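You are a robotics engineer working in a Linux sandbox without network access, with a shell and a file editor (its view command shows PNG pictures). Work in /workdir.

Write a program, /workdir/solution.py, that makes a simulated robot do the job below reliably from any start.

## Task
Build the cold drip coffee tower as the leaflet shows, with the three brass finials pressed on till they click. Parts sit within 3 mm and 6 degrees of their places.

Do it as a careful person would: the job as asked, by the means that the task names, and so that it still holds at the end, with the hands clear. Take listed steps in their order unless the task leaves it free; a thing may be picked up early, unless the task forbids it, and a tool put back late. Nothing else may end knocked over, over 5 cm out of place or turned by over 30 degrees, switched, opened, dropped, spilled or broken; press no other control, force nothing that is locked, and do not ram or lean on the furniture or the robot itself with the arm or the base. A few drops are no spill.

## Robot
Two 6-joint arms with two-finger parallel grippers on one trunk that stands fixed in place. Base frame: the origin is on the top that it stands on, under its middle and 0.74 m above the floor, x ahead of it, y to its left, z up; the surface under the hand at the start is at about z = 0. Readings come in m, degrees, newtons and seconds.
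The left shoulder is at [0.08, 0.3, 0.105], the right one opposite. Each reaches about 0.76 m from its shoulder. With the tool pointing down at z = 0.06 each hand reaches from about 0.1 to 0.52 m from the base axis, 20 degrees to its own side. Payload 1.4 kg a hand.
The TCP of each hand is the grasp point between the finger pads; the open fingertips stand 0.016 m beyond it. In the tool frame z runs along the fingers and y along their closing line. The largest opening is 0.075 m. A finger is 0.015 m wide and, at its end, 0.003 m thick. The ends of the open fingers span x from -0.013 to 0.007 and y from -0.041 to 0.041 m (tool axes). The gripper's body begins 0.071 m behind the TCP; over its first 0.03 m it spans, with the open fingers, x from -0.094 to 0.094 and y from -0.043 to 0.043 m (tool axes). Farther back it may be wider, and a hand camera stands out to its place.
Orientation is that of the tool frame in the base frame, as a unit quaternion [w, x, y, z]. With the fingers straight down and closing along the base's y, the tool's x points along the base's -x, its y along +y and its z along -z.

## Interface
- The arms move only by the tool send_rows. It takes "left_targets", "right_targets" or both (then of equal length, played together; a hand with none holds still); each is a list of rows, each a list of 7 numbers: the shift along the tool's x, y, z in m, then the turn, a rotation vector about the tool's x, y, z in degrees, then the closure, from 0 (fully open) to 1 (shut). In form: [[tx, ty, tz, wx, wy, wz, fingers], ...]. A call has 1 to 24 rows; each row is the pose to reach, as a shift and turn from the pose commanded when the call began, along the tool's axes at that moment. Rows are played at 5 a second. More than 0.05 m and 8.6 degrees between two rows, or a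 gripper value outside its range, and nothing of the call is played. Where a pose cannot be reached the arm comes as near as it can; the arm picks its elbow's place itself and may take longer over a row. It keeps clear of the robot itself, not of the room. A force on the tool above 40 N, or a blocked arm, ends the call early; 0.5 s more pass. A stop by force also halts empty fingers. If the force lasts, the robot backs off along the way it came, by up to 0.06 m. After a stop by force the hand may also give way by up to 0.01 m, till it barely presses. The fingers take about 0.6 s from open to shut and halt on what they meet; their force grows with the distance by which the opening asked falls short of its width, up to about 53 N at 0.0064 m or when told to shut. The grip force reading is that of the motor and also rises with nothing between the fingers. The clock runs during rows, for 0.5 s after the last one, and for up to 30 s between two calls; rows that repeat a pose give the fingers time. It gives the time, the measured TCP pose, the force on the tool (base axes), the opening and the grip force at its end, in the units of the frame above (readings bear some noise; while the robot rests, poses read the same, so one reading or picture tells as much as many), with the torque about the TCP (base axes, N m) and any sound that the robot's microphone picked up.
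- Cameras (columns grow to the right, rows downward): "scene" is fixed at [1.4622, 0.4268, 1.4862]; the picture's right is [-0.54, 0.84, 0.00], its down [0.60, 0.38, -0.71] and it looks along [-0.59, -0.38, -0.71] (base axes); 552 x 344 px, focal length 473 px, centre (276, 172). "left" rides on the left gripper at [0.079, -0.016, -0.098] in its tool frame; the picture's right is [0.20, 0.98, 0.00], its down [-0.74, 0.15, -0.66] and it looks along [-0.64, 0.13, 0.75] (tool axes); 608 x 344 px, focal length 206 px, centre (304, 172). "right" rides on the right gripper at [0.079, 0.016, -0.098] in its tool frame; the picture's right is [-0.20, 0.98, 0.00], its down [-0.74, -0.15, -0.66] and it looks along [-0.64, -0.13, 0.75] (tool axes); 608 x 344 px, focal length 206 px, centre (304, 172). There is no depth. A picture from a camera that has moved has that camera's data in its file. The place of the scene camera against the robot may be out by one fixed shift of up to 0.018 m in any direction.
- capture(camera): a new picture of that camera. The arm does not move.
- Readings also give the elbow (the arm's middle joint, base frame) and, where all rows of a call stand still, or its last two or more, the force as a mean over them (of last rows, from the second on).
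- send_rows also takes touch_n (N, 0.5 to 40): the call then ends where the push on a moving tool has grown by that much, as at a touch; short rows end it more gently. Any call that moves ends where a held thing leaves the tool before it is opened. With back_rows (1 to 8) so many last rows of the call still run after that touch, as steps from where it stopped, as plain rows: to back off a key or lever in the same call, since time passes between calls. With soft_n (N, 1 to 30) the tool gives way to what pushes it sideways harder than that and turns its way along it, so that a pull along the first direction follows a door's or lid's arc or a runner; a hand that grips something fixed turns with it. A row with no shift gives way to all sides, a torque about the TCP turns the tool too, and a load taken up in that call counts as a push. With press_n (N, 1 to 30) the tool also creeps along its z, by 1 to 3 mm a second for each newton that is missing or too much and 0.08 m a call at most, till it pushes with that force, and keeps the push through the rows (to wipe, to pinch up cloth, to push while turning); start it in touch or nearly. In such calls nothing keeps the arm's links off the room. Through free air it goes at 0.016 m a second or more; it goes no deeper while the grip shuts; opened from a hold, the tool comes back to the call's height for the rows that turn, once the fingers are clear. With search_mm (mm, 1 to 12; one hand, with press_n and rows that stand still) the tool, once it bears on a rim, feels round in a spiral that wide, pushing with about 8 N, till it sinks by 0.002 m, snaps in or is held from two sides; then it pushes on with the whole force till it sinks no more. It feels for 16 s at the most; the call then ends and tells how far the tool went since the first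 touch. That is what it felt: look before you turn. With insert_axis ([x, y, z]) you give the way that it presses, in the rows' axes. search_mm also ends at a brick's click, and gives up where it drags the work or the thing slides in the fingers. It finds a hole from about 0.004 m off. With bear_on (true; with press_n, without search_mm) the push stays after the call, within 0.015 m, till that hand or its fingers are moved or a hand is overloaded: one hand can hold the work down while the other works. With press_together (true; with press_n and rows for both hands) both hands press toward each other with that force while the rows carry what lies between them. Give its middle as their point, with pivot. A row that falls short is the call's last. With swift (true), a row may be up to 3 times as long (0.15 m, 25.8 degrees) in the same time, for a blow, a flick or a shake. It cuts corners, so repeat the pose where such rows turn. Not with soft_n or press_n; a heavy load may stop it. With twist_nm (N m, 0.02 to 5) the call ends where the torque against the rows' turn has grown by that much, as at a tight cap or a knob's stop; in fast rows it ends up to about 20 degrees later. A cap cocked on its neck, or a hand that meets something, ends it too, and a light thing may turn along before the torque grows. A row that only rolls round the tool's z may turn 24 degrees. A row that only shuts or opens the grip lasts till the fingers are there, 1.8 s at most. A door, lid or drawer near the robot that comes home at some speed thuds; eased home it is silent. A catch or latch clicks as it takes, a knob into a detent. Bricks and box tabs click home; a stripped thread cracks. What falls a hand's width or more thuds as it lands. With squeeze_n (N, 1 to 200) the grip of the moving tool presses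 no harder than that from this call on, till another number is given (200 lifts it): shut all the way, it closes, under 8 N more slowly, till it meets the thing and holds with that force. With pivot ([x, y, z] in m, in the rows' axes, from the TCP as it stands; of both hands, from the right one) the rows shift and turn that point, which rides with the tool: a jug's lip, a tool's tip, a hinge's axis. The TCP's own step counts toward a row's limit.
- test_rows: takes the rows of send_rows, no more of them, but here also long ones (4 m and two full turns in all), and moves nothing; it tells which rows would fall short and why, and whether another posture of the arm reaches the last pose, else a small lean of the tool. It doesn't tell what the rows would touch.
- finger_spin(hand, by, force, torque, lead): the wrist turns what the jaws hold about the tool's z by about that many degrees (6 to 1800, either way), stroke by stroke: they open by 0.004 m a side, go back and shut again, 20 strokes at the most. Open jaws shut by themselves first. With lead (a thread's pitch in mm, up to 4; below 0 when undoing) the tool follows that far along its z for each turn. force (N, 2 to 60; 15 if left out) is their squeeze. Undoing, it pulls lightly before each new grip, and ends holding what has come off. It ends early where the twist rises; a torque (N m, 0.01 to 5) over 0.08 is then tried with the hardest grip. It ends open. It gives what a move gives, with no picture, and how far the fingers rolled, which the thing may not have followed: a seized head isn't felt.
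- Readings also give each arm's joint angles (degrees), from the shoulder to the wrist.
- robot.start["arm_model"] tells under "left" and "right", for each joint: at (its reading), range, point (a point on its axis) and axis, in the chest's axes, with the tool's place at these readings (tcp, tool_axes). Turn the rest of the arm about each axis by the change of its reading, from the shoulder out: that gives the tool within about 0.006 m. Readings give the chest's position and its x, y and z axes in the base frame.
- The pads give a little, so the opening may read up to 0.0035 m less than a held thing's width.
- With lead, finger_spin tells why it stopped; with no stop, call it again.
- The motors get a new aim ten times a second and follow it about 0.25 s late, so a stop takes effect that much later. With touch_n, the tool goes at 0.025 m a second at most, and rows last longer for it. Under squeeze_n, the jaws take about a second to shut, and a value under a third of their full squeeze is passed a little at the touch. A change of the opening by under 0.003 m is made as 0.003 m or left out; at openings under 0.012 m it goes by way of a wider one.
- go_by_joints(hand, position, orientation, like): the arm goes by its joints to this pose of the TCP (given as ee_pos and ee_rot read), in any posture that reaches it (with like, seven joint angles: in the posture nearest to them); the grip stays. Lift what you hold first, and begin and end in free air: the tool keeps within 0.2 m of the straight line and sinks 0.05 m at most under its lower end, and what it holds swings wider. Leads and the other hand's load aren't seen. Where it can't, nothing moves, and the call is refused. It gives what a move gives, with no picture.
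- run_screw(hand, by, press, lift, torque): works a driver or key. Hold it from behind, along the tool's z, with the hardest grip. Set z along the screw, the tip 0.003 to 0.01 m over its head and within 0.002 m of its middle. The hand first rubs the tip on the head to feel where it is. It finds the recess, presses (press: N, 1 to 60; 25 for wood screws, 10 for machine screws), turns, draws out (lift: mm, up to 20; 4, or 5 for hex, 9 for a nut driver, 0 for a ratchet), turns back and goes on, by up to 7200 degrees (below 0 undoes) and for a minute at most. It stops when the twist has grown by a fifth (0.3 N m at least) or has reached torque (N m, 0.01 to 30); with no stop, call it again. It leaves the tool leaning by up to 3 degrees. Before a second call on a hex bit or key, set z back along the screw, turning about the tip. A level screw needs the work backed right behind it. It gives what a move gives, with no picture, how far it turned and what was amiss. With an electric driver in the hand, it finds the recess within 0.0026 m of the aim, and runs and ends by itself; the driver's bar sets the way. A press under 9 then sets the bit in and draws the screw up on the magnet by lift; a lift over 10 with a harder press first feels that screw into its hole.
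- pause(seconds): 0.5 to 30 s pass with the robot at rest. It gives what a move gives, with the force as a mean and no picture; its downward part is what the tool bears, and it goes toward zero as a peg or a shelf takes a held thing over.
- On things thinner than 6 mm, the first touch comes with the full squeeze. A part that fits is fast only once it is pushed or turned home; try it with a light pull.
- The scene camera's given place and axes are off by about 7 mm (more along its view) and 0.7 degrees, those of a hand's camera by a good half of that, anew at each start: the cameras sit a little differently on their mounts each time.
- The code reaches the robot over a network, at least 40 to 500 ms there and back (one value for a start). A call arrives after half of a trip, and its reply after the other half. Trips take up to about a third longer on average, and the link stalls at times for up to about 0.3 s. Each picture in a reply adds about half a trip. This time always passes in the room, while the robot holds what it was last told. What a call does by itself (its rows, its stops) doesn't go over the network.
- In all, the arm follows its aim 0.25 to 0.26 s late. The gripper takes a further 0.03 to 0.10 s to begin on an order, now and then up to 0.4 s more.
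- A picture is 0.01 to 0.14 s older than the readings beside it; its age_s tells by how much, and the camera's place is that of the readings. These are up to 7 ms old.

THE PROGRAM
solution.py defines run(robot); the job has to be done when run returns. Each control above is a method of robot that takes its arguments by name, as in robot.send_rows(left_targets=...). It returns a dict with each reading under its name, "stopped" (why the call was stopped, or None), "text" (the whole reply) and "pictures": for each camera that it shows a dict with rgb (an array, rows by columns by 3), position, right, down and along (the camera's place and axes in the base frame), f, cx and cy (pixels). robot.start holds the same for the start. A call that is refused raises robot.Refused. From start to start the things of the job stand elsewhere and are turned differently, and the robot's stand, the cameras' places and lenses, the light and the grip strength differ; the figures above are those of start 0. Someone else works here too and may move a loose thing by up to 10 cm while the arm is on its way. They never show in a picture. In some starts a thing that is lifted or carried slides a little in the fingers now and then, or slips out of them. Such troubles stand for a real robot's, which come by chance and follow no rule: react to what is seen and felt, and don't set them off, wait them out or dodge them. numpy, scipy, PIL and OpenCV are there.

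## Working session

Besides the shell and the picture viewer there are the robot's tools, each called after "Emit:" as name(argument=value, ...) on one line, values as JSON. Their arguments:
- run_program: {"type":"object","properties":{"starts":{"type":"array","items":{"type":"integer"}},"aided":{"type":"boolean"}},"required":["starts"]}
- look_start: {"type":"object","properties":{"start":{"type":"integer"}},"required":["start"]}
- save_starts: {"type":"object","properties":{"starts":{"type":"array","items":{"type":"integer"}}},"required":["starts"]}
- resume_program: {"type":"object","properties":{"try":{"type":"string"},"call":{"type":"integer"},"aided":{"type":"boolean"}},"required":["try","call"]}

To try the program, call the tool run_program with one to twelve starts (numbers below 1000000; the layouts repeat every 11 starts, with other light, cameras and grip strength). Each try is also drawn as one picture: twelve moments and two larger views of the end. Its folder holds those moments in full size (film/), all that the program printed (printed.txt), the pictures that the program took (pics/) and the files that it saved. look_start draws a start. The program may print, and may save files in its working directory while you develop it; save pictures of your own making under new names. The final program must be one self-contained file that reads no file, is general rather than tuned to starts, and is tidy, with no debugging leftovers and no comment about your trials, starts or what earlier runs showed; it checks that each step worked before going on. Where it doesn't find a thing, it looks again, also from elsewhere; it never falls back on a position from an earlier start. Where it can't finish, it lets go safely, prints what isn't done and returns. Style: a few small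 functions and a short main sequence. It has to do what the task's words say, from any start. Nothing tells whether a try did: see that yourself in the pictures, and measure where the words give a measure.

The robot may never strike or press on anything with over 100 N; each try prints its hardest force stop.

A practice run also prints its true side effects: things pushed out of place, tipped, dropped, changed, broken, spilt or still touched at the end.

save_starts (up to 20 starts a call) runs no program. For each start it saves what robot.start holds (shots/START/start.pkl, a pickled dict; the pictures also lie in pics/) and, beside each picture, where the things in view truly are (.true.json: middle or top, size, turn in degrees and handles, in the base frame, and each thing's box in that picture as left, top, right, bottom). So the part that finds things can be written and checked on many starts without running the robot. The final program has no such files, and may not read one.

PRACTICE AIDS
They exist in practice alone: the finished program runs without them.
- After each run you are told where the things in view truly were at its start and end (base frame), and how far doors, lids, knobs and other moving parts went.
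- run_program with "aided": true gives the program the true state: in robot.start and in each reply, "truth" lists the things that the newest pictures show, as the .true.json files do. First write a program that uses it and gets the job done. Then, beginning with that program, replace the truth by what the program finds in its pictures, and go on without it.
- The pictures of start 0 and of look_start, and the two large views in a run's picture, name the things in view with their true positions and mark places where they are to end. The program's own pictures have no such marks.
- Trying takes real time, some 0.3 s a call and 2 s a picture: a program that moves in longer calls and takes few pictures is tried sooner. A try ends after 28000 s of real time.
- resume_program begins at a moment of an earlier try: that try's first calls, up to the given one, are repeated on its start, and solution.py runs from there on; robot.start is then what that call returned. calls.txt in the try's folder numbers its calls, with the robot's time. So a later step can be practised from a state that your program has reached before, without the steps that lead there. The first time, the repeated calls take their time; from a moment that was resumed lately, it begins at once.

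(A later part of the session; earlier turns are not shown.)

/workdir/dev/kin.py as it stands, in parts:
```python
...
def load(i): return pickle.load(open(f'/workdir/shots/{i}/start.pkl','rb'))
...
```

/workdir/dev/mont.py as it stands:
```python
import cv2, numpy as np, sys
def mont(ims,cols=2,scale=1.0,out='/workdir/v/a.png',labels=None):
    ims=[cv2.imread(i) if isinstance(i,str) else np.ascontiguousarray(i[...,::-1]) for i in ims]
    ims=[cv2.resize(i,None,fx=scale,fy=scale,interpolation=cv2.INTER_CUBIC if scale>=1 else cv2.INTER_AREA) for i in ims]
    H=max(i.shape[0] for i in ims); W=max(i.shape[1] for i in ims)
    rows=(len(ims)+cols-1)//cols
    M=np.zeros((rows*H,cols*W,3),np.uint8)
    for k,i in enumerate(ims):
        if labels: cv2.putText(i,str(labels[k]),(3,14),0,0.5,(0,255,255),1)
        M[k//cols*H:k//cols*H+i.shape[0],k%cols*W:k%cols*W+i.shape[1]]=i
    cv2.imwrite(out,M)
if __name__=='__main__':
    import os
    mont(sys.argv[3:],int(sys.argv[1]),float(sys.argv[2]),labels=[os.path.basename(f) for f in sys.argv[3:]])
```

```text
truly, at the start (base frame, m): tower base middle [0.231, -0.28, 0.012], turned 100.0 degrees; drip dish middle [0.335, -0.112, 0.008], turned 84.0 degrees; small carafe middle [0.196, -0.09, 0.044], turned 98.0 degrees; pale post middle [0.164, -0.597, 0.091], turned 92.0 degrees; dark post middle [0.166, -0.647, 0.091], turned 92.0 degrees; pale post middle [0.114, -0.599, 0.091], turned 92.0 degrees; dark post middle [0.116, -0.649, 0.091], turned 92.0 degrees; pale post middle [0.064, -0.6, 0.091], turned 92.0 degrees; dark post middle [0.066, -0.65, 0.091], turned 92.0 degrees; tower shelf middle [0.299, -0.496, 0.006], turned 87.0 degrees; tower shelf middle [0.108, -0.475, 0.006], turned 90.0 degrees; coffee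 cylinder middle [0.314, -0.013, 0.048], turned 93.0 degrees; steel filter middle [0.21, 0.017, 0.031], turned 78.0 degrees; red spreader middle [0.1, -0.004, 0.01], turned 118.0 degrees; water globe middle [0.325, 0.098, 0.049], turned 62.0 degrees; globe lid middle [0.105, 0.079, 0.009], turned 90.0 degrees
truly, at the end (base frame, m): tower base middle [0.231, -0.28, 0.012], turned 100.0 degrees; drip dish middle [0.335, -0.112, 0.008], turned 84.0 degrees; small carafe middle [0.196, -0.09, 0.044], turned 98.0 degrees; pale post middle [0.164, -0.597, 0.091], turned 92.0 degrees; dark post middle [0.166, -0.647, 0.091], turned 92.0 degrees; pale post middle [0.114, -0.599, 0.091], turned 92.0 degrees; dark post middle [0.116, -0.649, 0.091], turned 92.0 degrees; pale post middle [0.064, -0.6, 0.091], turned 92.0 degrees; dark post middle [0.066, -0.65, 0.091], turned 92.0 degrees; tower shelf middle [0.299, -0.496, 0.006], turned 87.0 degrees; tower shelf middle [0.108, -0.475, 0.006], turned 90.0 degrees; coffee cylinder middle [0.314, -0.013, 0.048], turned 93.0 degrees; steel filter middle [0.21, 0.017, 0.031], turned 78.0 degrees; red spreader middle [0.1, -0.004, 0.01], turned 118.0 degrees; water globe middle [0.325, 0.098, 0.049], turned 62.0 degrees; globe lid middle [0.105, 0.079, 0.009], turned 90.0 degrees
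[0 0s 0r] right 0.9186991869918699 [-0.0033  0.001   0.0029 -0.0038  0.0007  0.0046]
[0 0s 0r] left 0.9047619047619048 [-0.0024 -0.0026  0.0011  0.004   0.0003 -0.0035]
[0 0s 0r] right 0.28 -0.28 [  5.1806 -28.9732  90.7439  84.      91.6798 -96.3639]
[2 6s 4r] [-0.3194 -0.2732  0.2439 -0.2    -0.2202 -0.5639] [ 0.2308 -0.4144  0.3886] [ 0.426   0.6718 -0.606 ]
[2 6s 4r] right 0.3 -0.45 [-10.5275 -23.9774  90.7504  83.8365 113.1676 -76.2196]
[4 10s 6r] [0.2662 0.1213 0.0514 0.0337 0.6627 0.5742] [ 0.1562 -0.455   0.3964] [ 0.7329  0.1271 -0.6684]
[4 10s 6r] right 0.22 -0.62 [-32.9923 -16.5801  90.5893  84.     122.1778 -85.2283]
[6 13s 9r] [0.0124 0.2193 0.0878 0.0025 0.3842 0.1771] [ 0.1246 -0.5058  0.4124] [ 0.527  -0.1772 -0.8312]
[6 13s 9r] right 0.05 -0.55 [-71.4705 -26.7358  91.9423  84.     113.4176 -73.879 ]
[8 17s 11r] [-0.3696 -0.1355  0.1442  0.0988 -0.1805  0.1232] [-0.0279 -0.4378  0.3949] [ 0.4571 -0.6208 -0.637 ]
[8 17s 11r] right 0.18 -0.35 [-32.3495 -34.7213  91.4568  84.      84.664  -93.9115]
[10 22s 15r] [ 0.0488 -0.0211 -0.2434  0.0995 -0.3363 -0.4115] [ 0.1111 -0.472   0.3811] [ 0.8126  0.3292 -0.481 ]
[10 22s 15r] right 0.36 -0.1 [ 11.0411 -20.2234  88.1973  82.5042  68.7152  81.0526]
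[13 31s 19r] [-0.2591  0.0771 -0.0029  0.2052 -0.2855 -0.0484] [ 0.2097 -0.1258  0.4192] [ 0.4987 -0.2491 -0.8302]
[13 31s 19r] right 0.2 -0.05 [ 42.0909 -27.2996  90.3167  84.      72.1255  73.2614]
[15 34s 25r] [ 0.1897 -0.0004 -0.0849  0.3003 -0.076  -0.1402] [ 0.0672 -0.1106  0.4091] [ 0.6719  0.076  -0.7367]
[15 34s 25r] right 0.0 -0.17 [124.6602 -31.273   89.4216  84.      96.9865  85.2044]
[17 39s 27r] [ 0.7604 -0.0724 -0.2793  0.3004  0.4858  0.5043] [-0.1218 -0.2344  0.3897] [ 0.4097  0.7059 -0.5777]
[18 45s 29r] left 0.36 0.1 [ 7.2995 -8.2064 79.6888 84.     57.1883 52.2244]
[20 48s 32r] [-0.0005 -0.5064  0.4888 -0.2    -0.2117  0.2244] [0.2184 0.1501 0.4084] [ 0.6638  0.0053 -0.7479]
[20 48s 33r] left 0.3 -0.1 [23.3659 -0.2771 80.9128 84.     50.4284 99.5029]
[22 52s 36r] [ 0.0643  0.1187  0.1168 -0.0047 -0.2727  0.0042] [0.2883 0.056  0.4296] [ 0.0291 -0.0162 -0.9994]
[22 52s 37r] left 0.14 0.08 [ 67.6689 -33.063   92.5354  84.      86.1799  90.8786]
[24 57s 40r] [ 0.4686 -0.4633  0.4351 -0.1009  0.6792  0.378 ] [0.0049 0.1092 0.4073] [ 0.677  -0.1111 -0.7275]

start 6: the program ran to its end; ended at 46 s after 23 calls; force stops 0; side effects: none; picture: runs/009_start6/film.png
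truly, at the start (base frame, m): tower base middle [0.305, -0.274, 0.012], turned 92.0 degrees; drip dish middle [0.394, -0.122, 0.008], turned 94.0 degrees; small carafe middle [0.291, -0.117, 0.044], turned 73.0 degrees; white funnel middle [0.199, -0.107, 0.012], turned 81.0 degrees; pale post middle [0.268, -0.6, 0.091], turned 92.0 degrees; dark post middle [0.27, -0.65, 0.091], turned 92.0 degrees; pale post middle [0.218, -0.602, 0.091], turned 92.0 degrees; dark post middle [0.22, -0.652, 0.091], turned 92.0 degrees; pale post middle [0.168, -0.604, 0.091], turned 92.0 degrees; dark post middle [0.17, -0.654, 0.091], turned 92.0 degrees; tower shelf middle [0.396, -0.493, 0.006], turned 93.0 degrees; tower shelf middle [0.184, -0.465, 0.006], turned 90.0 degrees; coffee cylinder middle [0.416, -0.024, 0.048], turned 101.0 degrees; steel filter middle [0.333, 0.008, 0.031], turned 97.0 degrees; red spreader middle [0.155, 0.013, 0.01], turned 110.0 degrees; water globe middle [0.395, 0.108, 0.049], turned 114.0 degrees
truly, at the end (base frame, m): tower base middle [0.305, -0.274, 0.012], turned 92.0 degrees; drip dish middle [0.394, -0.122, 0.008], turned 94.0 degrees; small carafe middle [0.291, -0.117, 0.044], turned 73.0 degrees; white funnel middle [0.199, -0.107, 0.012], turned 81.0 degrees; pale post middle [0.268, -0.6, 0.091], turned 92.0 degrees; dark post middle [0.27, -0.65, 0.091], turned 92.0 degrees; pale post middle [0.218, -0.602, 0.091], turned 92.0 degrees; dark post middle [0.22, -0.652, 0.091], turned 92.0 degrees; pale post middle [0.168, -0.604, 0.091], turned 92.0 degrees; dark post middle [0.17, -0.654, 0.091], turned 92.0 degrees; tower shelf middle [0.396, -0.493, 0.006], turned 93.0 degrees; tower shelf middle [0.184, -0.465,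 0.006], turned 90.0 degrees; coffee cylinder middle [0.416, -0.024, 0.048], turned 101.0 degrees; steel filter middle [0.333, 0.008, 0.031], turned 97.0 degrees; red spreader middle [0.155, 0.013, 0.01], turned 110.0 degrees; water globe middle [0.395, 0.108, 0.049], turned 114.0 degrees
[0 0s 0r] right 0.8914728682170543 [-0.0021 -0.0015 -0.0001  0.002  -0.0032 -0.0039]
[0 0s 0r] left 0.9105691056910569 [-0.0037 -0.0035  0.0013  0.0058  0.0002 -0.0028]
[0 0s 0r] right 0.28 -0.28 [ -1.3234 -23.0393  85.3236  84.      76.275   51.1119]
[2 4s 3r] [-0.1234  0.0607  0.0236  0.     -0.125   0.0119] [ 0.1821 -0.1828  0.3796] [ 0.7264 -0.4069 -0.5539]
[2 4s 3r] right 0.3 -0.45 [-37.079  -21.0784  85.7686  84.      84.1645  84.5806]
[4 8s 7r] [-0.079   0.1234  0.0674 -0.0987  0.1645  0.4797] [ 0.2961 -0.3077  0.3994] [-0.0492 -0.6805 -0.7311]
[4 8s 7r] right 0.22 -0.62 [-68.7143 -11.6702  78.5842  84.      87.4576  91.3168]
[6 12s 10r] [ 0.186   0.3294 -0.6167  0.2977  0.1579  0.1198] [ 0.2749 -0.4864  0.4003] [-0.4743 -0.4545 -0.754 ]
[6 12s 10r] right 0.05 -0.55 [-93.4442 -27.4558  89.4032  84.      89.2205  93.9282]
[8 14s 14r] [ 0.1587 -0.0544  0.1991  0.0011  0.2208  0.2281] [ 0.1793 -0.4911  0.4025] [-0.6388 -0.2462 -0.7289]
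[8 14s 14r] right 0.18 -0.35 [-35.4254 -23.9088  87.0162  83.4085  82.8164  73.9503]
[10 19s 18r] [ 0.476   0.0918 -0.1837  0.0077  0.1169 -0.3492] [ 0.2707 -0.2852  0.3918] [ 0.0763 -0.7414 -0.6667]
[10 19s 18r] right 0.36 -0.1 [  0.5919 -30.0208  97.9052  81.7831  62.3794  93.598 ]
[12 22s 20r] [ 0.1944 -0.0214  0.1051 -0.1156 -0.4189  0.0964] [ 0.2158 -0.1573  0.4232] [ 0.3382 -0.2192 -0.9152]
[12 22s 20r] right 0.2 -0.05 [ 15.276  -31.4383  98.1155  84.      51.9497  61.1559]
[14 26s 23r] [ 0.1771 -0.2359  0.1144  0.2009 -0.0549 -0.0445] [ 0.0996 -0.152   0.408 ] [ 0.6372  0.1385 -0.7582]
[14 26s 23r] right 0.0 -0.17 [127.4828 -35.5614  92.0375  84.      98.3524  87.733 ]
[16 30s 27r] [-0.117  -0.1615 -0.3626  0.3001 -0.1475  0.0332] [-0.1151 -0.2517  0.3838] [ 0.3969  0.7204 -0.5687]
[17 36s 30r] left 0.36 0.1 [28.4429 -4.1951 72.1164 84.     78.6637 75.6786]
[19 40s 32r] [-0.1571 -0.1951 -0.1836  0.2    -0.3363 -0.1214] [0.2197 0.0588 0.4047] [ 0.6165  0.2342 -0.7517]
[19 40s 32r] left 0.3 -0.1 [36.7986  3.0496 71.2102 84.     62.1499 82.6404]
[21 42s 35r] [ 0.1928  0.1492  0.01    0.0005 -0.2545 -0.0646] [0.207  0.0149 0.4238] [ 0.3905 -0.0018 -0.9206]
[21 42s 35r] left 0.14 0.08 [ 63.7033 -27.4778  88.4797  84.      83.2198  70.3289]
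[23 46s 40r] [-0.0963  0.022  -0.0213  0.0989 -0.081  -0.5723] [0.007  0.1183 0.3919] [ 0.7415 -0.2398 -0.6266]

start 7: the program ran to its end; ended at 56 s after 26 calls; force stops 0; side effects: none; picture: runs/009_start7/film.png
truly, at the start (base frame, m): tower base middle [0.26, -0.216, 0.012], turned 96.0 degrees; drip dish middle [0.404, -0.051, 0.008], turned 74.0 degrees; small carafe middle [0.438, -0.177, 0.044], turned 86.0 degrees; white funnel middle [0.19, -0.057, 0.012], turned 87.0 degrees; pale post middle [0.305, -0.578, 0.091], turned 120.0 degrees; dark post middle [0.33, -0.621, 0.091], turned 120.0 degrees; pale post middle [0.262, -0.603, 0.091], turned 120.0 degrees; dark post middle [0.287, -0.646, 0.091], turned 120.0 degrees; pale post middle [0.219, -0.628, 0.091], turned 120.0 degrees; dark post middle [0.244, -0.671, 0.091], turned 120.0 degrees; tower shelf middle [0.447, -0.346, 0.006], turned 83.0 degrees; tower shelf middle [0.226, -0.43, 0.006], turned 97.0 degrees; coffee cylinder middle [0.488, 0.07, 0.048], turned 94.0 degrees; steel filter middle [0.371, 0.051, 0.031], turned 117.0 degrees; water globe middle [0.47, 0.159, 0.049], turned 88.0 degrees; globe lid middle [0.211, 0.167, 0.009], turned 93.0 degrees
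truly, at the end (base frame, m): tower base middle [0.26, -0.216, 0.012], turned 96.0 degrees; drip dish middle [0.404, -0.051, 0.008], turned 74.0 degrees; small carafe middle [0.438, -0.177, 0.044], turned 86.0 degrees; white funnel middle [0.19, -0.057, 0.012], turned 87.0 degrees; pale post middle [0.305, -0.578, 0.091], turned 120.0 degrees; dark post middle [0.33, -0.621, 0.091], turned 120.0 degrees; pale post middle [0.262, -0.603, 0.091], turned 120.0 degrees; dark post middle [0.287, -0.646, 0.091], turned 120.0 degrees; pale post middle [0.219, -0.628, 0.091], turned 120.0 degrees; dark post middle [0.244, -0.671, 0.091], turned 120.0 degrees; tower shelf middle [0.447, -0.346, 0.006], turned 83.0 degrees; tower shelf middle [0.226, -0.43, 0.006], turned 97.0 degrees; coffee cylinder middle [0.488, 0.07, 0.048], turned 94.0 degrees; steel filter middle [0.371, 0.051, 0.031], turned 117.0 degrees; red spreader middle [0.27, 0.026, 0.01], turned 60.0 degrees; water globe middle [0.47, 0.159, 0.049], turned 88.0 degrees
[0 0s 0r] right 0.925 [-0.0039  0.0072  0.0009  0.0018 -0.0007  0.0008]
[0 0s 0r] left 0.9069767441860465 [-0.0016  0.0008  0.0008 -0.0013  0.0008  0.0031]
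[0 0s 0r] right 0.28 -0.28 [   8.2052  -30.8896   92.8107   84.       94.2734 -101.5433]
[2 6s 5r] [-0.1948 -0.3896  0.4107 -0.4    -0.0266 -0.2433] [ 0.2328 -0.4106  0.3902] [ 0.353   0.6569 -0.6662]
[2 6s 5r] right 0.3 -0.45 [  4.2691 -30.1232  96.9077  83.8665 118.8018 -81.933 ]
[4 8s 7r] [-0.2378 -0.2277  0.3127 -0.0383  0.2986  0.1645] [ 0.1681 -0.4325  0.3985] [ 0.6428  0.2361 -0.7287]
[4 8s 7r] right 0.22 -0.62 [ -26.5004  -27.5674  100.3497   82.491   123.9866 -103.9423]
[6 11s 10r] [-0.4014 -0.471   0.3509 -0.4078 -0.0118 -0.6419] [ 0.1336 -0.4943  0.417 ] [ 0.401  -0.0601 -0.9141]
[6 11s 10r] right 0.05 -0.55 [-59.1358 -32.9668  97.2532  84.     120.4464 -74.8257]
[8 14s 19r] [-0.3381 -0.0721  0.0546 -0.4019 -0.1548 -0.13  ] [-0.0173 -0.4225  0.3934] [ 0.4893 -0.5738 -0.6568]
[8 14s 20r] right 0.18 -0.35 [-25.8443 -32.6999  92.9381  84.     103.6452 -79.9264]
[10 17s 23r] [ 0.3539 -0.199   0.34   -0.4048 -0.055  -0.0286] [ 0.0865 -0.4589  0.383 ] [ 0.816   0.0612 -0.5748]
[10 17s 23r] right 0.36 -0.1 [ -1.3186 -26.3211  94.8858  84.      60.5287  82.7394]
[13 25s 28r] [-0.1176 -0.1228 -0.0118  0.1974 -0.171  -0.0602] [ 0.2176 -0.1576  0.4259] [ 0.405  -0.2107 -0.8897]
[13 25s 29r] right 0.2 -0.05 [ 31.4009 -32.1334  94.486   84.      66.845   70.06  ]
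[15 28s 31r] [ 0.101  -0.0359  0.0844  0.0002 -0.0554 -0.1416] [ 0.076  -0.1257  0.41  ] [ 0.6749  0.0573 -0.7357]
[15 28s 31r] right 0.0 -0.17 [108.588  -32.621   91.8151  84.      85.9436 -96.4419]
[18 38s 36r] [ 0.0879  0.0794 -0.1841  0.1995  0.043  -0.442 ] [ 0.1386 -0.1279  0.3753] [-0.8196  0.2242 -0.5273]
[20 47s 42r] left 0.36 0.1 [ 13.1954 -10.8312  80.0759  84.      68.2147  68.0544]
[22 51s 46r] [ 0.0954 -0.0312 -0.0241  0.     -0.1853  0.255 ] [0.2204 0.1228 0.4077] [ 0.5886  0.1929 -0.7851]
[22 51s 46r] left 0.3 -0.1 [35.8207 -1.0501 75.9221 84.     62.432  88.5503]
[24 53s 48r] [ 0.1204  0.5515 -0.78    0.3981 -0.1687  0.0518] [0.2047 0.0253 0.4209] [ 0.3298  0.0407 -0.9432]
[24 53s 48r] left 0.14 0.08 [ 59.1389 -34.5426  94.0152  82.9185  79.6541  77.005 ]
[26 56s 50r] [ 0.6389  0.0599  0.0113 -0.3801  0.3538  0.2045] [0.0085 0.135  0.395 ] [ 0.7105 -0.1952 -0.6761]

start 8: the program ran to its end; ended at 58 s after 25 calls; force stops 0; side effects: none; picture: runs/009_start8/film.png
truly, at the start (base frame, m): tower base middle [0.245, -0.266, 0.012], turned 95.0 degrees; drip dish middle [0.429, -0.214, 0.008], turned 107.0 degrees; small carafe middle [0.274, -0.114, 0.044], turned 106.0 degrees; white funnel middle [0.111, -0.158, 0.012], turned 81.0 degrees; pale post middle [0.354, -0.635, 0.091], turned 78.0 degrees; dark post middle [0.344, -0.684, 0.091], turned 78.0 degrees; pale post middle [0.305, -0.625, 0.091], turned 78.0 degrees; dark post middle [0.295, -0.673, 0.091], turned 78.0 degrees; pale post middle [0.257, -0.614, 0.091], turned 78.0 degrees; dark post middle [0.246, -0.663, 0.091], turned 78.0 degrees; tower shelf middle [0.42, -0.451, 0.006], turned 91.0 degrees; tower shelf middle [0.182, -0.468, 0.006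], turned 99.0 degrees; coffee cylinder middle [0.435, -0.042, 0.048], turned 94.0 degrees; steel filter middle [0.319, 0.009, 0.031], turned 86.0 degrees; red spreader middle [0.102, -0.073, 0.01], turned 100.0 degrees; water globe middle [0.373, 0.141, 0.049], turned 112.0 degrees
truly, at the end (base frame, m): tower base middle [0.245, -0.266, 0.012], turned 95.0 degrees; drip dish middle [0.429, -0.214, 0.008], turned 107.0 degrees; small carafe middle [0.274, -0.114, 0.044], turned 106.0 degrees; white funnel middle [0.111, -0.158, 0.012], turned 81.0 degrees; pale post middle [0.354, -0.635, 0.091], turned 78.0 degrees; dark post middle [0.344, -0.684, 0.091], turned 78.0 degrees; pale post middle [0.305, -0.625, 0.091], turned 78.0 degrees; dark post middle [0.295, -0.673, 0.091], turned 78.0 degrees; pale post middle [0.257, -0.614, 0.091], turned 78.0 degrees; dark post middle [0.246, -0.663, 0.091], turned 78.0 degrees; tower shelf middle [0.42, -0.451, 0.006], turned 91.0 degrees; tower shelf middle [0.182, -0.468, 0.006], turned 99.0 degrees; coffee cylinder middle [0.435, -0.042, 0.048], turned 94.0 degrees; steel filter middle [0.319, 0.009, 0.031], turned 86.0 degrees; red spreader middle [0.102, -0.073, 0.01], turned 100.0 degrees; water globe middle [0.373, 0.141, 0.049], turned 112.0 degrees
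[0 0s 0r] right 0.8863636363636364 [ 0.0008  0.0004 -0.0034  0.0008 -0.0001 -0.0014]
[0 0s 0r] left 0.9022556390977443 [ 0.0035  0.0014 -0.0028 -0.0024 -0.0019  0.0003]
[0 0s 0r] right 0.28 -0.28 [ -2.4361 -33.8417  92.3438  84.      81.6569  73.5687]
[2 4s 4r] [ 0.4639 -0.2417  0.2438 -0.2     0.2569  0.6687] [ 0.1847 -0.1751  0.389 ] [ 0.534  -0.5609 -0.6326]
[2 4s 4r] right 0.3 -0.45 [-25.3103 -20.802   84.355   84.     100.0582  98.0457]
[4 8s 7r] [-0.3044  0.0974 -0.3443  0.1998  0.162   0.1511] [ 0.3236 -0.3049  0.39  ] [-0.1706 -0.7363 -0.6548]
[4 8s 7r] right 0.22 -0.62 [-62.3575 -15.049   83.6918  82.2202  86.0294 109.0967]
[6 11s 10r] [-0.0588 -0.1496  0.4906 -0.4771 -0.1703  0.4969] [ 0.2943 -0.4877  0.4099] [-0.4131 -0.3239 -0.8511]
[6 11s 10r] right 0.05 -0.55 [-78.8437 -30.273   91.3444  83.3266 110.502  110.    ]
[8 14s 13r] [-0.1429 -0.0765 -0.0482  0.3233  0.2015  0.1041] [ 0.1858 -0.5045  0.3898] [-0.7673 -0.1761 -0.6167]
[8 14s 13r] right 0.18 -0.35 [-15.9254 -26.0187  86.637   84.      88.6818  64.8562]
[10 20s 18r] [-0.0255  0.0817 -0.364   0.0006 -0.1179 -0.0439] [ 0.2342 -0.2243  0.3732] [ 0.375  -0.7538 -0.5396]
[10 20s 18r] right 0.36 -0.1 [ -2.0827 -33.9605 102.4089  84.      58.8478 104.5969]
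[12 23s 20r] [ 0.0158 -0.1615  0.307  -0.1018 -0.2522 -0.0023] [ 0.2265 -0.1712  0.422 ] [ 0.1792 -0.1248 -0.9759]
[12 23s 20r] right 0.2 -0.05 [ 15.5999 -36.8835 100.9272  84.      55.1147  70.8382]
[14 27s 23r] [ 0.1983 -0.1833  0.029  -0.0038  0.1129  0.0364] [ 0.0957 -0.1467  0.4083] [ 0.6017  0.0618 -0.7963]
[14 27s 23r] right 0.0 -0.17 [ 108.8189  -36.3292   94.1115   84.       83.626  -104.8568]
[17 38s 31r] [ 0.2191 -0.3293  0.6121 -0.3005  0.0266 -0.1563] [ 0.1258 -0.1223  0.3832] [-0.8215  0.1352 -0.554 ]
[19 47s 35r] left 0.36 0.1 [ 20.6603 -17.26    85.516   84.      73.9979  86.6857]
[21 51s 38r] [ 0.2603 -0.16    0.116  -0.2    -0.0021  0.1857] [0.2108 0.1022 0.4083] [ 0.4622  0.2745 -0.8432]
[21 51s 39r] left 0.3 -0.1 [ 28.7627  -9.5724  90.2617  73.9905  53.1272 110.    ]
[23 54s 40r] [ 0.1649  0.3278 -0.1392 -0.1157 -0.3708  0.101 ] [0.2541 0.0512 0.4253] [ 0.0851 -0.0423 -0.9955]
[23 54s 41r] left 0.14 0.08 [ 56.1462 -32.1217  91.0133  84.      74.6733  65.3689]
[25 58s 48r] [ 0.0465 -0.0205 -0.089   0.1004  0.2715 -0.0312] [0.0127 0.1473 0.3934] [ 0.7125 -0.3184 -0.6253]

start 9: the program ran to its end; ended at 48 s after 23 calls; force stops 0; side effects: none; picture: runs/009_start9/film.png
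truly, at the start (base frame, m): tower base middle [0.232, -0.283, 0.012], turned 93.0 degrees; drip dish middle [0.286, -0.115, 0.008], turned 79.0 degrees; small carafe middle [0.176, -0.121, 0.044], turned 112.0 degrees; white funnel middle [-0.048, -0.234, 0.012], turned 69.0 degrees; pale post middle [0.249, -0.635, 0.091], turned 100.0 degrees; dark post middle [0.257, -0.684, 0.091], turned 100.0 degrees; pale post middle [0.2, -0.643, 0.091], turned 100.0 degrees; dark post middle [0.208, -0.693, 0.091], turned 100.0 degrees; pale post middle [0.15, -0.652, 0.091], turned 100.0 degrees; dark post middle [0.159, -0.701, 0.091], turned 100.0 degrees; tower shelf middle [0.284, -0.476, 0.006], turned 93.0 degrees; tower shelf middle [0.074, -0.477, 0.006], turned 86.0 degrees; coffee cylinder middle [0.313, 0.005, 0.048], turned 85.0 degrees; steel filter middle [0.198, 0.001, 0.031], turned 101.0 degrees; red spreader middle [0.106, -0.008, 0.01], turned 100.0 degrees; water globe middle [0.316, 0.106, 0.049], turned 82.0 degrees
truly, at the end (base frame, m): tower base middle [0.232, -0.283, 0.012], turned 93.0 degrees; drip dish middle [0.286, -0.115, 0.008], turned 79.0 degrees; small carafe middle [0.176, -0.121, 0.044], turned 112.0 degrees; white funnel middle [-0.048, -0.234, 0.012], turned 69.0 degrees; pale post middle [0.249, -0.635, 0.091], turned 100.0 degrees; dark post middle [0.257, -0.684, 0.091], turned 100.0 degrees; pale post middle [0.2, -0.643, 0.091], turned 100.0 degrees; dark post middle [0.208, -0.693, 0.091], turned 100.0 degrees; pale post middle [0.15, -0.652, 0.091], turned 100.0 degrees; dark post middle [0.159, -0.701, 0.091], turned 100.0 degrees; tower shelf middle [0.284, -0.476, 0.006], turned 93.0 degrees; tower shelf middle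 [0.074, -0.477, 0.006], turned 86.0 degrees; coffee cylinder middle [0.313, 0.005, 0.048], turned 85.0 degrees; steel filter middle [0.198, 0.001, 0.031], turned 101.0 degrees; red spreader middle [0.106, -0.008, 0.01], turned 100.0 degrees; water globe middle [0.316, 0.106, 0.049], turned 82.0 degrees
[0 0s 0r] right 0.9166666666666666 [-0.0017  0.0011  0.0051  0.0012 -0.0004  0.0001]
[0 0s 0r] left 0.9365079365079365 [ 0.0025  0.0014  0.0026 -0.0042  0.0005  0.0053]
[0 0s 1r] right 0.28 -0.28 [  6.5381 -24.2198  85.745   84.      92.2897  77.0179]
[2 5s 3r] [ 0.0381 -0.2198  0.145  -0.1    -0.0103  0.0179] [ 0.2214 -0.1584  0.3894] [ 0.4995 -0.6336 -0.5908]
[2 5s 3r] right 0.3 -0.45 [-35.8188 -25.1159  88.6552  84.      84.7498  92.0171]
[4 8s 6r] [ 0.0806 -0.0162  0.155   0.0005  0.0489  0.4164] [ 0.2922 -0.3034  0.4107] [-0.0802 -0.6421 -0.7624]
[4 8s 6r] right 0.22 -0.62 [-66.4385  -4.2455  71.3467  84.      88.1398  84.0291]
[6 12s 9r] [-0.037   0.2556 -0.2534 -0.0987  0.241   0.0311] [ 0.2914 -0.4951  0.4024] [-0.4451 -0.5437 -0.7116]
[6 12s 9r] right 0.05 -0.55 [-92.8397 -29.4909  90.2446  84.      91.679   91.4297]
[8 15s 13r] [-0.1391 -0.0903  0.244  -0.0995 -0.0202  0.0308] [ 0.1804 -0.478   0.4021] [-0.6759 -0.274  -0.6842]
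[8 15s 13r] right 0.18 -0.35 [-17.7711 -34.9269  92.1624  84.      96.2162  84.0314]
[10 19s 16r] [ 0.5289 -0.0266 -0.0374  0.1003  0.3156  0.031 ] [ 0.2361 -0.2309  0.3879] [ 0.1318 -0.81   -0.5714]
[10 19s 16r] right 0.36 -0.1 [ -6.1378 -28.195   97.1061  83.7033  56.8056  88.4706]
[12 23s 18r] [ 0.0673 -0.1932  0.4035 -0.3976 -0.292   0.2726] [ 0.2215 -0.1762  0.4345] [ 0.3358 -0.171  -0.9263]
[12 23s 19r] right 0.2 -0.05 [ 20.5972 -35.3368  98.6511  84.      56.4559  68.5669]
[14 27s 21r] [ 0.1967 -0.0405 -0.1466  0.1943  0.2542 -0.1317] [ 0.0806 -0.1481  0.4164] [ 0.6293  0.1082 -0.7696]
[14 27s 21r] right 0.0 -0.17 [107.9343 -35.7089  93.2151  83.9893  77.0546  64.785 ]
[16 31s 24r] [ 0.1346 -0.1085 -0.286   0.1893  0.1558 -0.0151] [-0.0837 -0.2645  0.3902] [ 0.2246  0.773  -0.5933]
[17 37s 27r] left 0.36 0.1 [ 26.0549 -15.7684  83.0862  84.      80.0807  91.3697]
[19 41s 30r] [-0.3451 -0.3684  0.2862 -0.0995 -0.3193  0.0697] [0.2098 0.0839 0.4111] [ 0.4733  0.3278 -0.8176]
[19 41s 30r] left 0.3 -0.1 [ 32.4784  -9.7097  87.1589  75.3795  59.683  104.5144]
[21 44s 33r] [-0.031   0.3865 -0.2389  0.274  -0.5208 -0.1867] [0.2267 0.0426 0.4298] [ 0.2261  0.0158 -0.974 ]
[21 44s 33r] left 0.14 0.08 [ 62.1131 -33.9699  93.4695  84.      81.7797  84.4256]
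[23 48s 36r] [ 0.012  -0.1684  0.0666  0.2032 -0.0231 -0.0766] [0.0118 0.1253 0.4023] [ 0.6835 -0.1425 -0.7159]

start 10: the program ran to its end; ended at 71 s after 26 calls; force stops 0; side effects: none; picture: runs/009_start10/film.png
truly, at the start (base frame, m): tower base middle [0.307, -0.285, 0.012], turned 95.0 degrees; drip dish middle [0.412, -0.109, 0.008], turned 98.0 degrees; small carafe middle [0.292, -0.085, 0.044], turned 90.0 degrees; white funnel middle [0.135, -0.096, 0.012], turned 68.0 degrees; pale post middle [0.28, -0.614, 0.091], turned 104.0 degrees; dark post middle [0.291, -0.663, 0.091], turned 104.0 degrees; pale post middle [0.231, -0.626, 0.091], turned 104.0 degrees; dark post middle [0.243, -0.674, 0.091], turned 104.0 degrees; pale post middle [0.182, -0.638, 0.091], turned 104.0 degrees; dark post middle [0.194, -0.686, 0.091], turned 104.0 degrees; tower shelf middle [0.404, -0.485, 0.006], turned 91.0 degrees; tower shelf middle [0.13, -0.473, 0.006], turned 89.0 degrees; coffee cylinder middle [0.388, -0.008, 0.048], turned 86.0 degrees; steel filter middle [0.295, 0.02, 0.031], turned 100.0 degrees; red spreader middle [0.173, 0.016, 0.01], turned 86.0 degrees; water globe middle [0.351, 0.139, 0.049], turned 90.0 degrees
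truly, at the end (base frame, m): tower base middle [0.307, -0.285, 0.012], turned 95.0 degrees; drip dish middle [0.412, -0.109, 0.008], turned 98.0 degrees; small carafe middle [0.292, -0.085, 0.044], turned 90.0 degrees; white funnel middle [0.135, -0.096, 0.012], turned 68.0 degrees; pale post middle [0.28, -0.614, 0.091], turned 104.0 degrees; dark post middle [0.291, -0.663, 0.091], turned 104.0 degrees; pale post middle [0.231, -0.626, 0.091], turned 104.0 degrees; dark post middle [0.243, -0.674, 0.091], turned 104.0 degrees; pale post middle [0.182, -0.638, 0.091], turned 104.0 degrees; dark post middle [0.194, -0.686, 0.091], turned 104.0 degrees; tower shelf middle [0.404, -0.485, 0.006], turned 91.0 degrees; tower shelf middle [0.13, -0.473, 0.006], turned 89.0 degrees; coffee cylinder middle [0.388, -0.008, 0.048], turned 86.0 degrees; steel filter middle [0.295, 0.02, 0.031], turned 100.0 degrees; red spreader middle [0.173, 0.016, 0.01], turned 86.0 degrees; water globe middle [0.351, 0.139, 0.049], turned 90.0 degrees
[0 0s 0r] right 0.9365079365079365 [ 0.001  -0.0018  0.0012 -0.0028  0.0024  0.0003]
[0 0s 0r] left 0.9212598425196851 [-0.0028  0.0032 -0.0004 -0.0015  0.0021  0.0052]
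[0 0s 0r] right 0.28 -0.28 [   2.4045  -28.9713   91.0265   84.       90.4845 -102.2044]
[2 6s 3r] [ 0.2045 -0.1713  0.2265 -0.2    -0.1155 -0.1044] [ 0.2391 -0.4165  0.3927] [ 0.3956  0.6628 -0.6358]
[2 6s 3r] right 0.3 -0.45 [ -26.6194  -28.1433   92.0299   84.       98.2979 -106.028 ]
[4 9s 6r] [-0.4186 -0.2433  0.2304 -0.3002 -0.0045 -0.3278] [ 0.1624 -0.4921  0.4037] [ 0.601   0.3035 -0.7394]
[4 9s 6r] right 0.22 -0.62 [-23.8557 -26.2341  99.5861  84.     126.3512 -98.9656]
[6 13s 8r] [-0.3614 -0.1421 -0.0129  0.0976 -0.1513 -0.2695] [ 0.1454 -0.4858  0.4182] [ 0.4111 -0.0954 -0.9066]
[6 13s 8r] right 0.05 -0.55 [-69.5065 -30.4816  94.0598  84.     112.2407 -73.9168]
[8 18s 11r] [-0.0094 -0.0835  0.2587 -0.4005 -0.0609  0.0809] [-0.0253 -0.4283  0.3901] [ 0.4958 -0.613  -0.6152]
[8 18s 11r] right 0.18 -0.35 [-39.2632 -27.5056  87.03    84.      83.0757 -98.4837]
[10 23s 14r] [ 0.5377  0.1951 -0.3664  0.0981  0.0762  0.4159] [ 0.1275 -0.4993  0.3898] [ 0.8003  0.2984 -0.5201]
[10 23s 15r] right 0.36 -0.1 [ -3.9447 -22.3657  93.8588  84.      55.1002  77.9443]
[13 32s 19r] [ 0.1571 -0.1656  0.258  -0.1003 -0.0989  0.3467] [ 0.2222 -0.1721  0.4233] [ 0.4104 -0.1364 -0.9016]
[13 32s 19r] right 0.2 -0.05 [ 38.7194 -33.5733  95.7567  84.      70.8186  83.7701]
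[15 36s 21r] [-0.0804 -0.0755 -0.0428  0.0983 -0.0812 -0.0285] [ 0.0715 -0.1183  0.4099] [ 0.5922  0.0028 -0.8058]
[15 36s 22r] right 0.0 -0.17 [ 101.3434  -36.5288   94.6098   84.       77.0904 -107.0082]
[18 48s 28r] [ 0.8427 -0.0285  0.1091 -0.1003  0.7898  0.3913] [ 0.1365 -0.124   0.3776] [-0.8543  0.152  -0.497 ]
[20 58s 33r] left 0.36 0.1 [ 27.3394 -10.8769  78.6066  84.      80.7196  86.6494]
[22 62s 38r] [ 0.0394 -0.3769  0.1066 -0.2    -0.0804  0.0494] [0.2154 0.0702 0.4046] [ 0.5154  0.3175 -0.7959]
[22 62s 38r] left 0.3 -0.1 [32.1281  5.309  68.7795 84.     60.2658 77.4444]
[24 66s 41r] [ 0.0269 -0.4938  1.0785 -0.8051 -0.3335 -0.1567] [0.2253 0.031  0.42  ] [ 0.4188 -0.0275 -0.9077]
[24 66s 41r] left 0.14 0.08 [ 53.17   -25.6898  88.0055  84.      68.9318  48.1579]
[26 70s 45r] [ 0.2693  0.1058 -0.0861 -0.0065  0.2304  0.0577] [0.0234 0.157  0.3822] [ 0.6712 -0.4685 -0.5745]
```

```bash
cd /workdir && python3 - <<'E'
import pickle
L=pickle.load(open('runs/009_start1/log.pkl','rb'))
print(L[15][2]['text'][-900:]); print(L[15][2].keys())
E
python3 dev/mont.py 3 1.0 runs/009_start9/pics/0{02,04,06,08,10,12,14,16}_right.png runs/009_start9/pics/0{19,21,23}_left.png runs/009_start1/pics/016_right.png
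```

```text
time_s: 30.1
left_ee_pos: [0.3959, 0.297, 0.1056]
left_ee_rot: [-0.013, 0.0, 1.0, -0.002]
left_ft_force: [0.5, -0.3, 1.1]
left_ft_torque: [0.0, -0.02, 0.04]
left_opening: 0.0749
left_grip_force: 0.1
left_joint angles: [0.4, 25.6, 0.0, 77.8, 78.1, 89.8, 0.4]
left_elbow: [0.1942, 0.299, 0.3431]
right_ee_pos: [-0.0615, -0.1371, 0.3364]
right_ee_rot: [-0.075, -0.438, 0.797, 0.409]
right_ft_force: [0.4, 0.7, -1.0]
right_ft_torque: [0.27, 0.03, 0.01]
right_opening: 0.0749
right_grip_force: 0.0
right_joint angles: [98.9, -33.6, 0.0, 90.8, 77.8, 67.6, 50.7]
right_elbow: [0.079, -0.424, 0.3249]
right joints allow a turn about the tool's z of: [70.0, -210.0]
chest position: [0.0, -0.0001, 0.105]
chest axes: [[1.0, 0.0, 0.0], [0.0, 1.0, 0.0], [0.0, 0.0, 1.0]]
dict_keys(['stopped', 'text', 'time_s', 'left_ee_pos', 'left_ee_rot', 'left_ft_force', 'left_ft_torque', 'left_opening', 'left_grip_force', 'left_joint angles', 'left_elbow', 'right_ee_pos', 'right_ee_rot', 'right_ft_force', 'right_ft_torque', 'right_opening', 'right_grip_force', 'right_joint angles', 'right_elbow', "right joints allow a turn about the tool's z of", 'chest position', 'chest axes', 'truth', 'pictures'])[ WARN:0@0.014] global loadsave.cpp:275 findDecoder imread_('runs/009_start9/pics/004_right.png'): can't open/read file: check file path/integrity
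[ WARN:0@0.014] global loadsave.cpp:275 findDecoder imread_('runs/009_start9/pics/006_right.png'): can't open/read file: check file path/integrity
[ WARN:0@0.014] global loadsave.cpp:275 findDecoder imread_('runs/009_start9/pics/008_right.png'): can't open/read file: check file path/integrity
[ WARN:0@0.028] global loadsave.cpp:275 findDecoder imread_('runs/009_start9/pics/014_right.png'): can't open/read file: check file path/integrity
[ WARN:0@0.028] global loadsave.cpp:275 findDecoder imread_('runs/009_start9/pics/016_right.png'): can't open/read file: check file path/integrity
[ WARN:0@0.028] global loadsave.cpp:275 findDecoder imread_('runs/009_start9/pics/019_left.png'): can't open/read file: check file path/integrity
[ WARN:0@0.028] global loadsave.cpp:275 findDecoder imread_('runs/009_start9/pics/021_left.png'): can't open/read file: check file path/integrity
[ WARN:0@0.028] global loadsave.cpp:275 findDecoder imread_('runs/009_start9/pics/023_left.png'): can't open/read file: check file path/integrity
[ WARN:0@0.028] global loadsave.cpp:275 findDecoder imread_('runs/009_start1/pics/016_right.png'): can't open/read file: check file path/integrity
Traceback (most recent call last):
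  File "/workdir/dev/mont.py", line 14, in <module>
    mont(sys.argv[3:],int(sys.argv[1]),float(sys.argv[2]),labels=[os.path.basename(f) for f in sys.argv[3:]])
    ~~~~^^^^^^^^^^^^^^^^^^^^^^^^^^^^^^^^^^^^^^^^^^^^^^^^^^^^^^^^^^^^^^^^^^^^^^^^^^^^^^^^^^^^^^^^^^^^^^^^^^^^^
  File "/workdir/dev/mont.py", line 4, in mont
    ims=[cv2.resize(i,None,fx=scale,fy=scale,interpolation=cv2.INTER_CUBIC if scale>=1 else cv2.INTER_AREA) for i in ims]
         ~~~~~~~~~~^^^^^^^^^^^^^^^^^^^^^^^^^^^^^^^^^^^^^^^^^^^^^^^^^^^^^^^^^^^^^^^^^^^^^^^^^^^^^^^^^^^^^^^^
cv2.error: OpenCV(4.12.0) /io/opencv/modules/imgproc/src/resize.cpp:4208: error: (-215:Assertion failed) !ssize.empty() in function 'resize'
```

View /workdir/v/a.png

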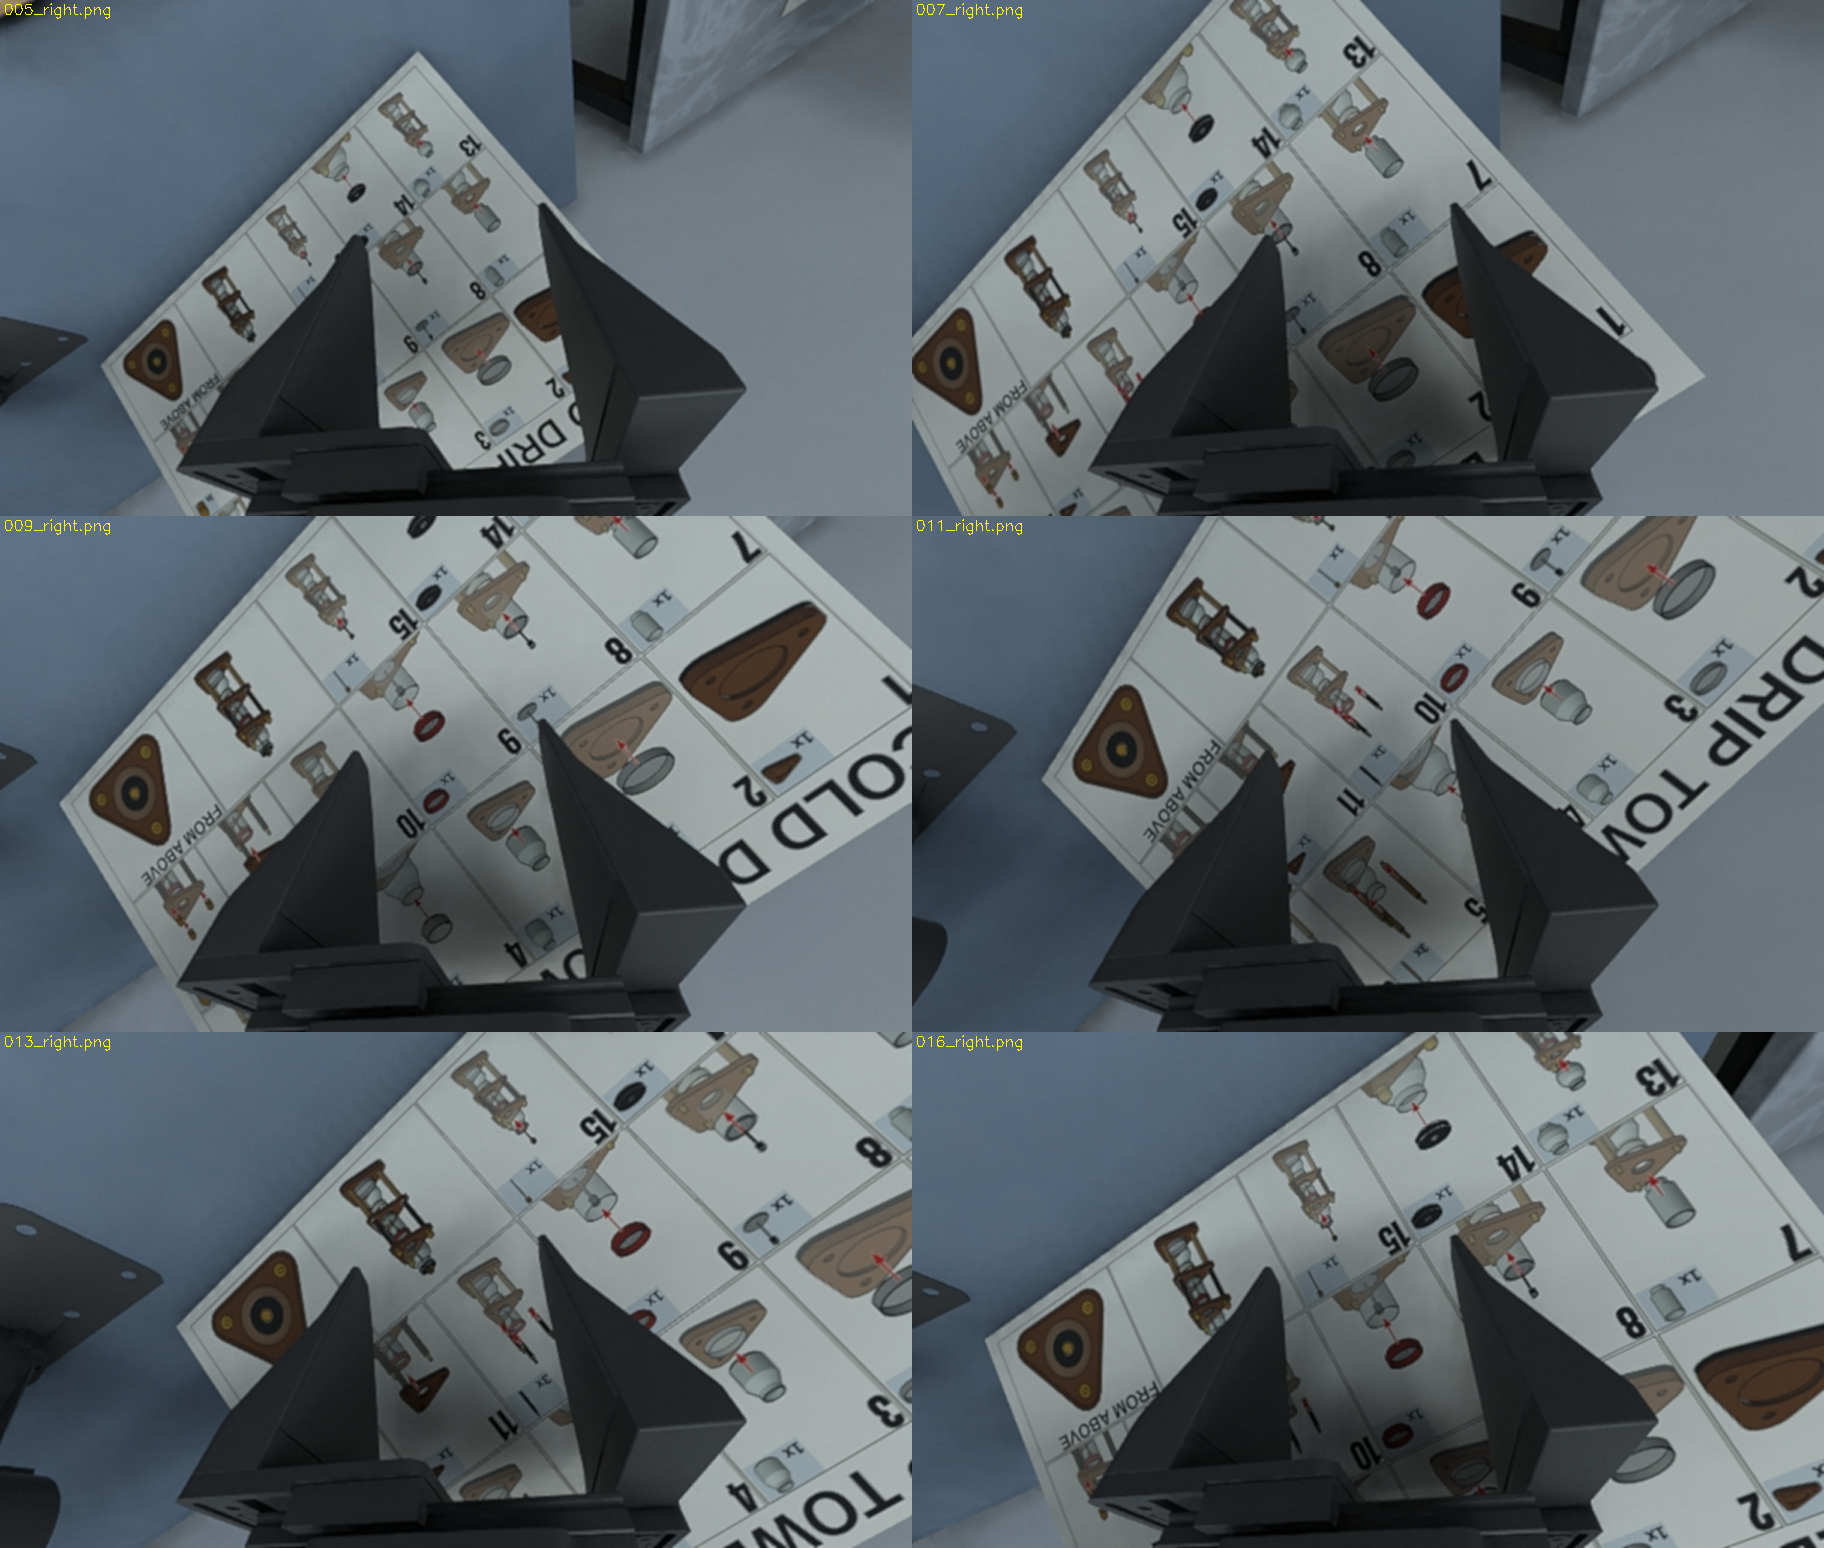

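```bash
cd /workdir && ls runs/009_start9/pics/*.png runs/009_start1/pics/*.png | xargs -n1 basename | tr '\n' ' '; cat runs/009_start9/calls.txt | head -8; python3 dev/mont.py 3 1.0 $(ls runs/009_start9/pics/*.png | tail -11) $(ls runs/009_start1/pics/*right.png | tail -1)
```

```text
000_left.png 000_right.png 000_scene.png 002_right.png 005_right.png 007_right.png 010_right.png 012_right.png 015_right.png 017_right.png 020_right.png 024_left.png 027_left.png 029_left.png 000_left.png 000_right.png 000_scene.png 002_right.png 005_right.png 007_right.png 010_right.png 012_right.png 015_right.png 017_right.png 020_right.png 024_left.png 027_left.png 029_left.png 1 4.6 s send_rows
2 4.8 s capture
3 8.4 s send_rows
4 8.6 s capture
5 11.6 s send_rows
6 11.8 s capture
7 14.8 s send_rows
8 15.0 s capture
```

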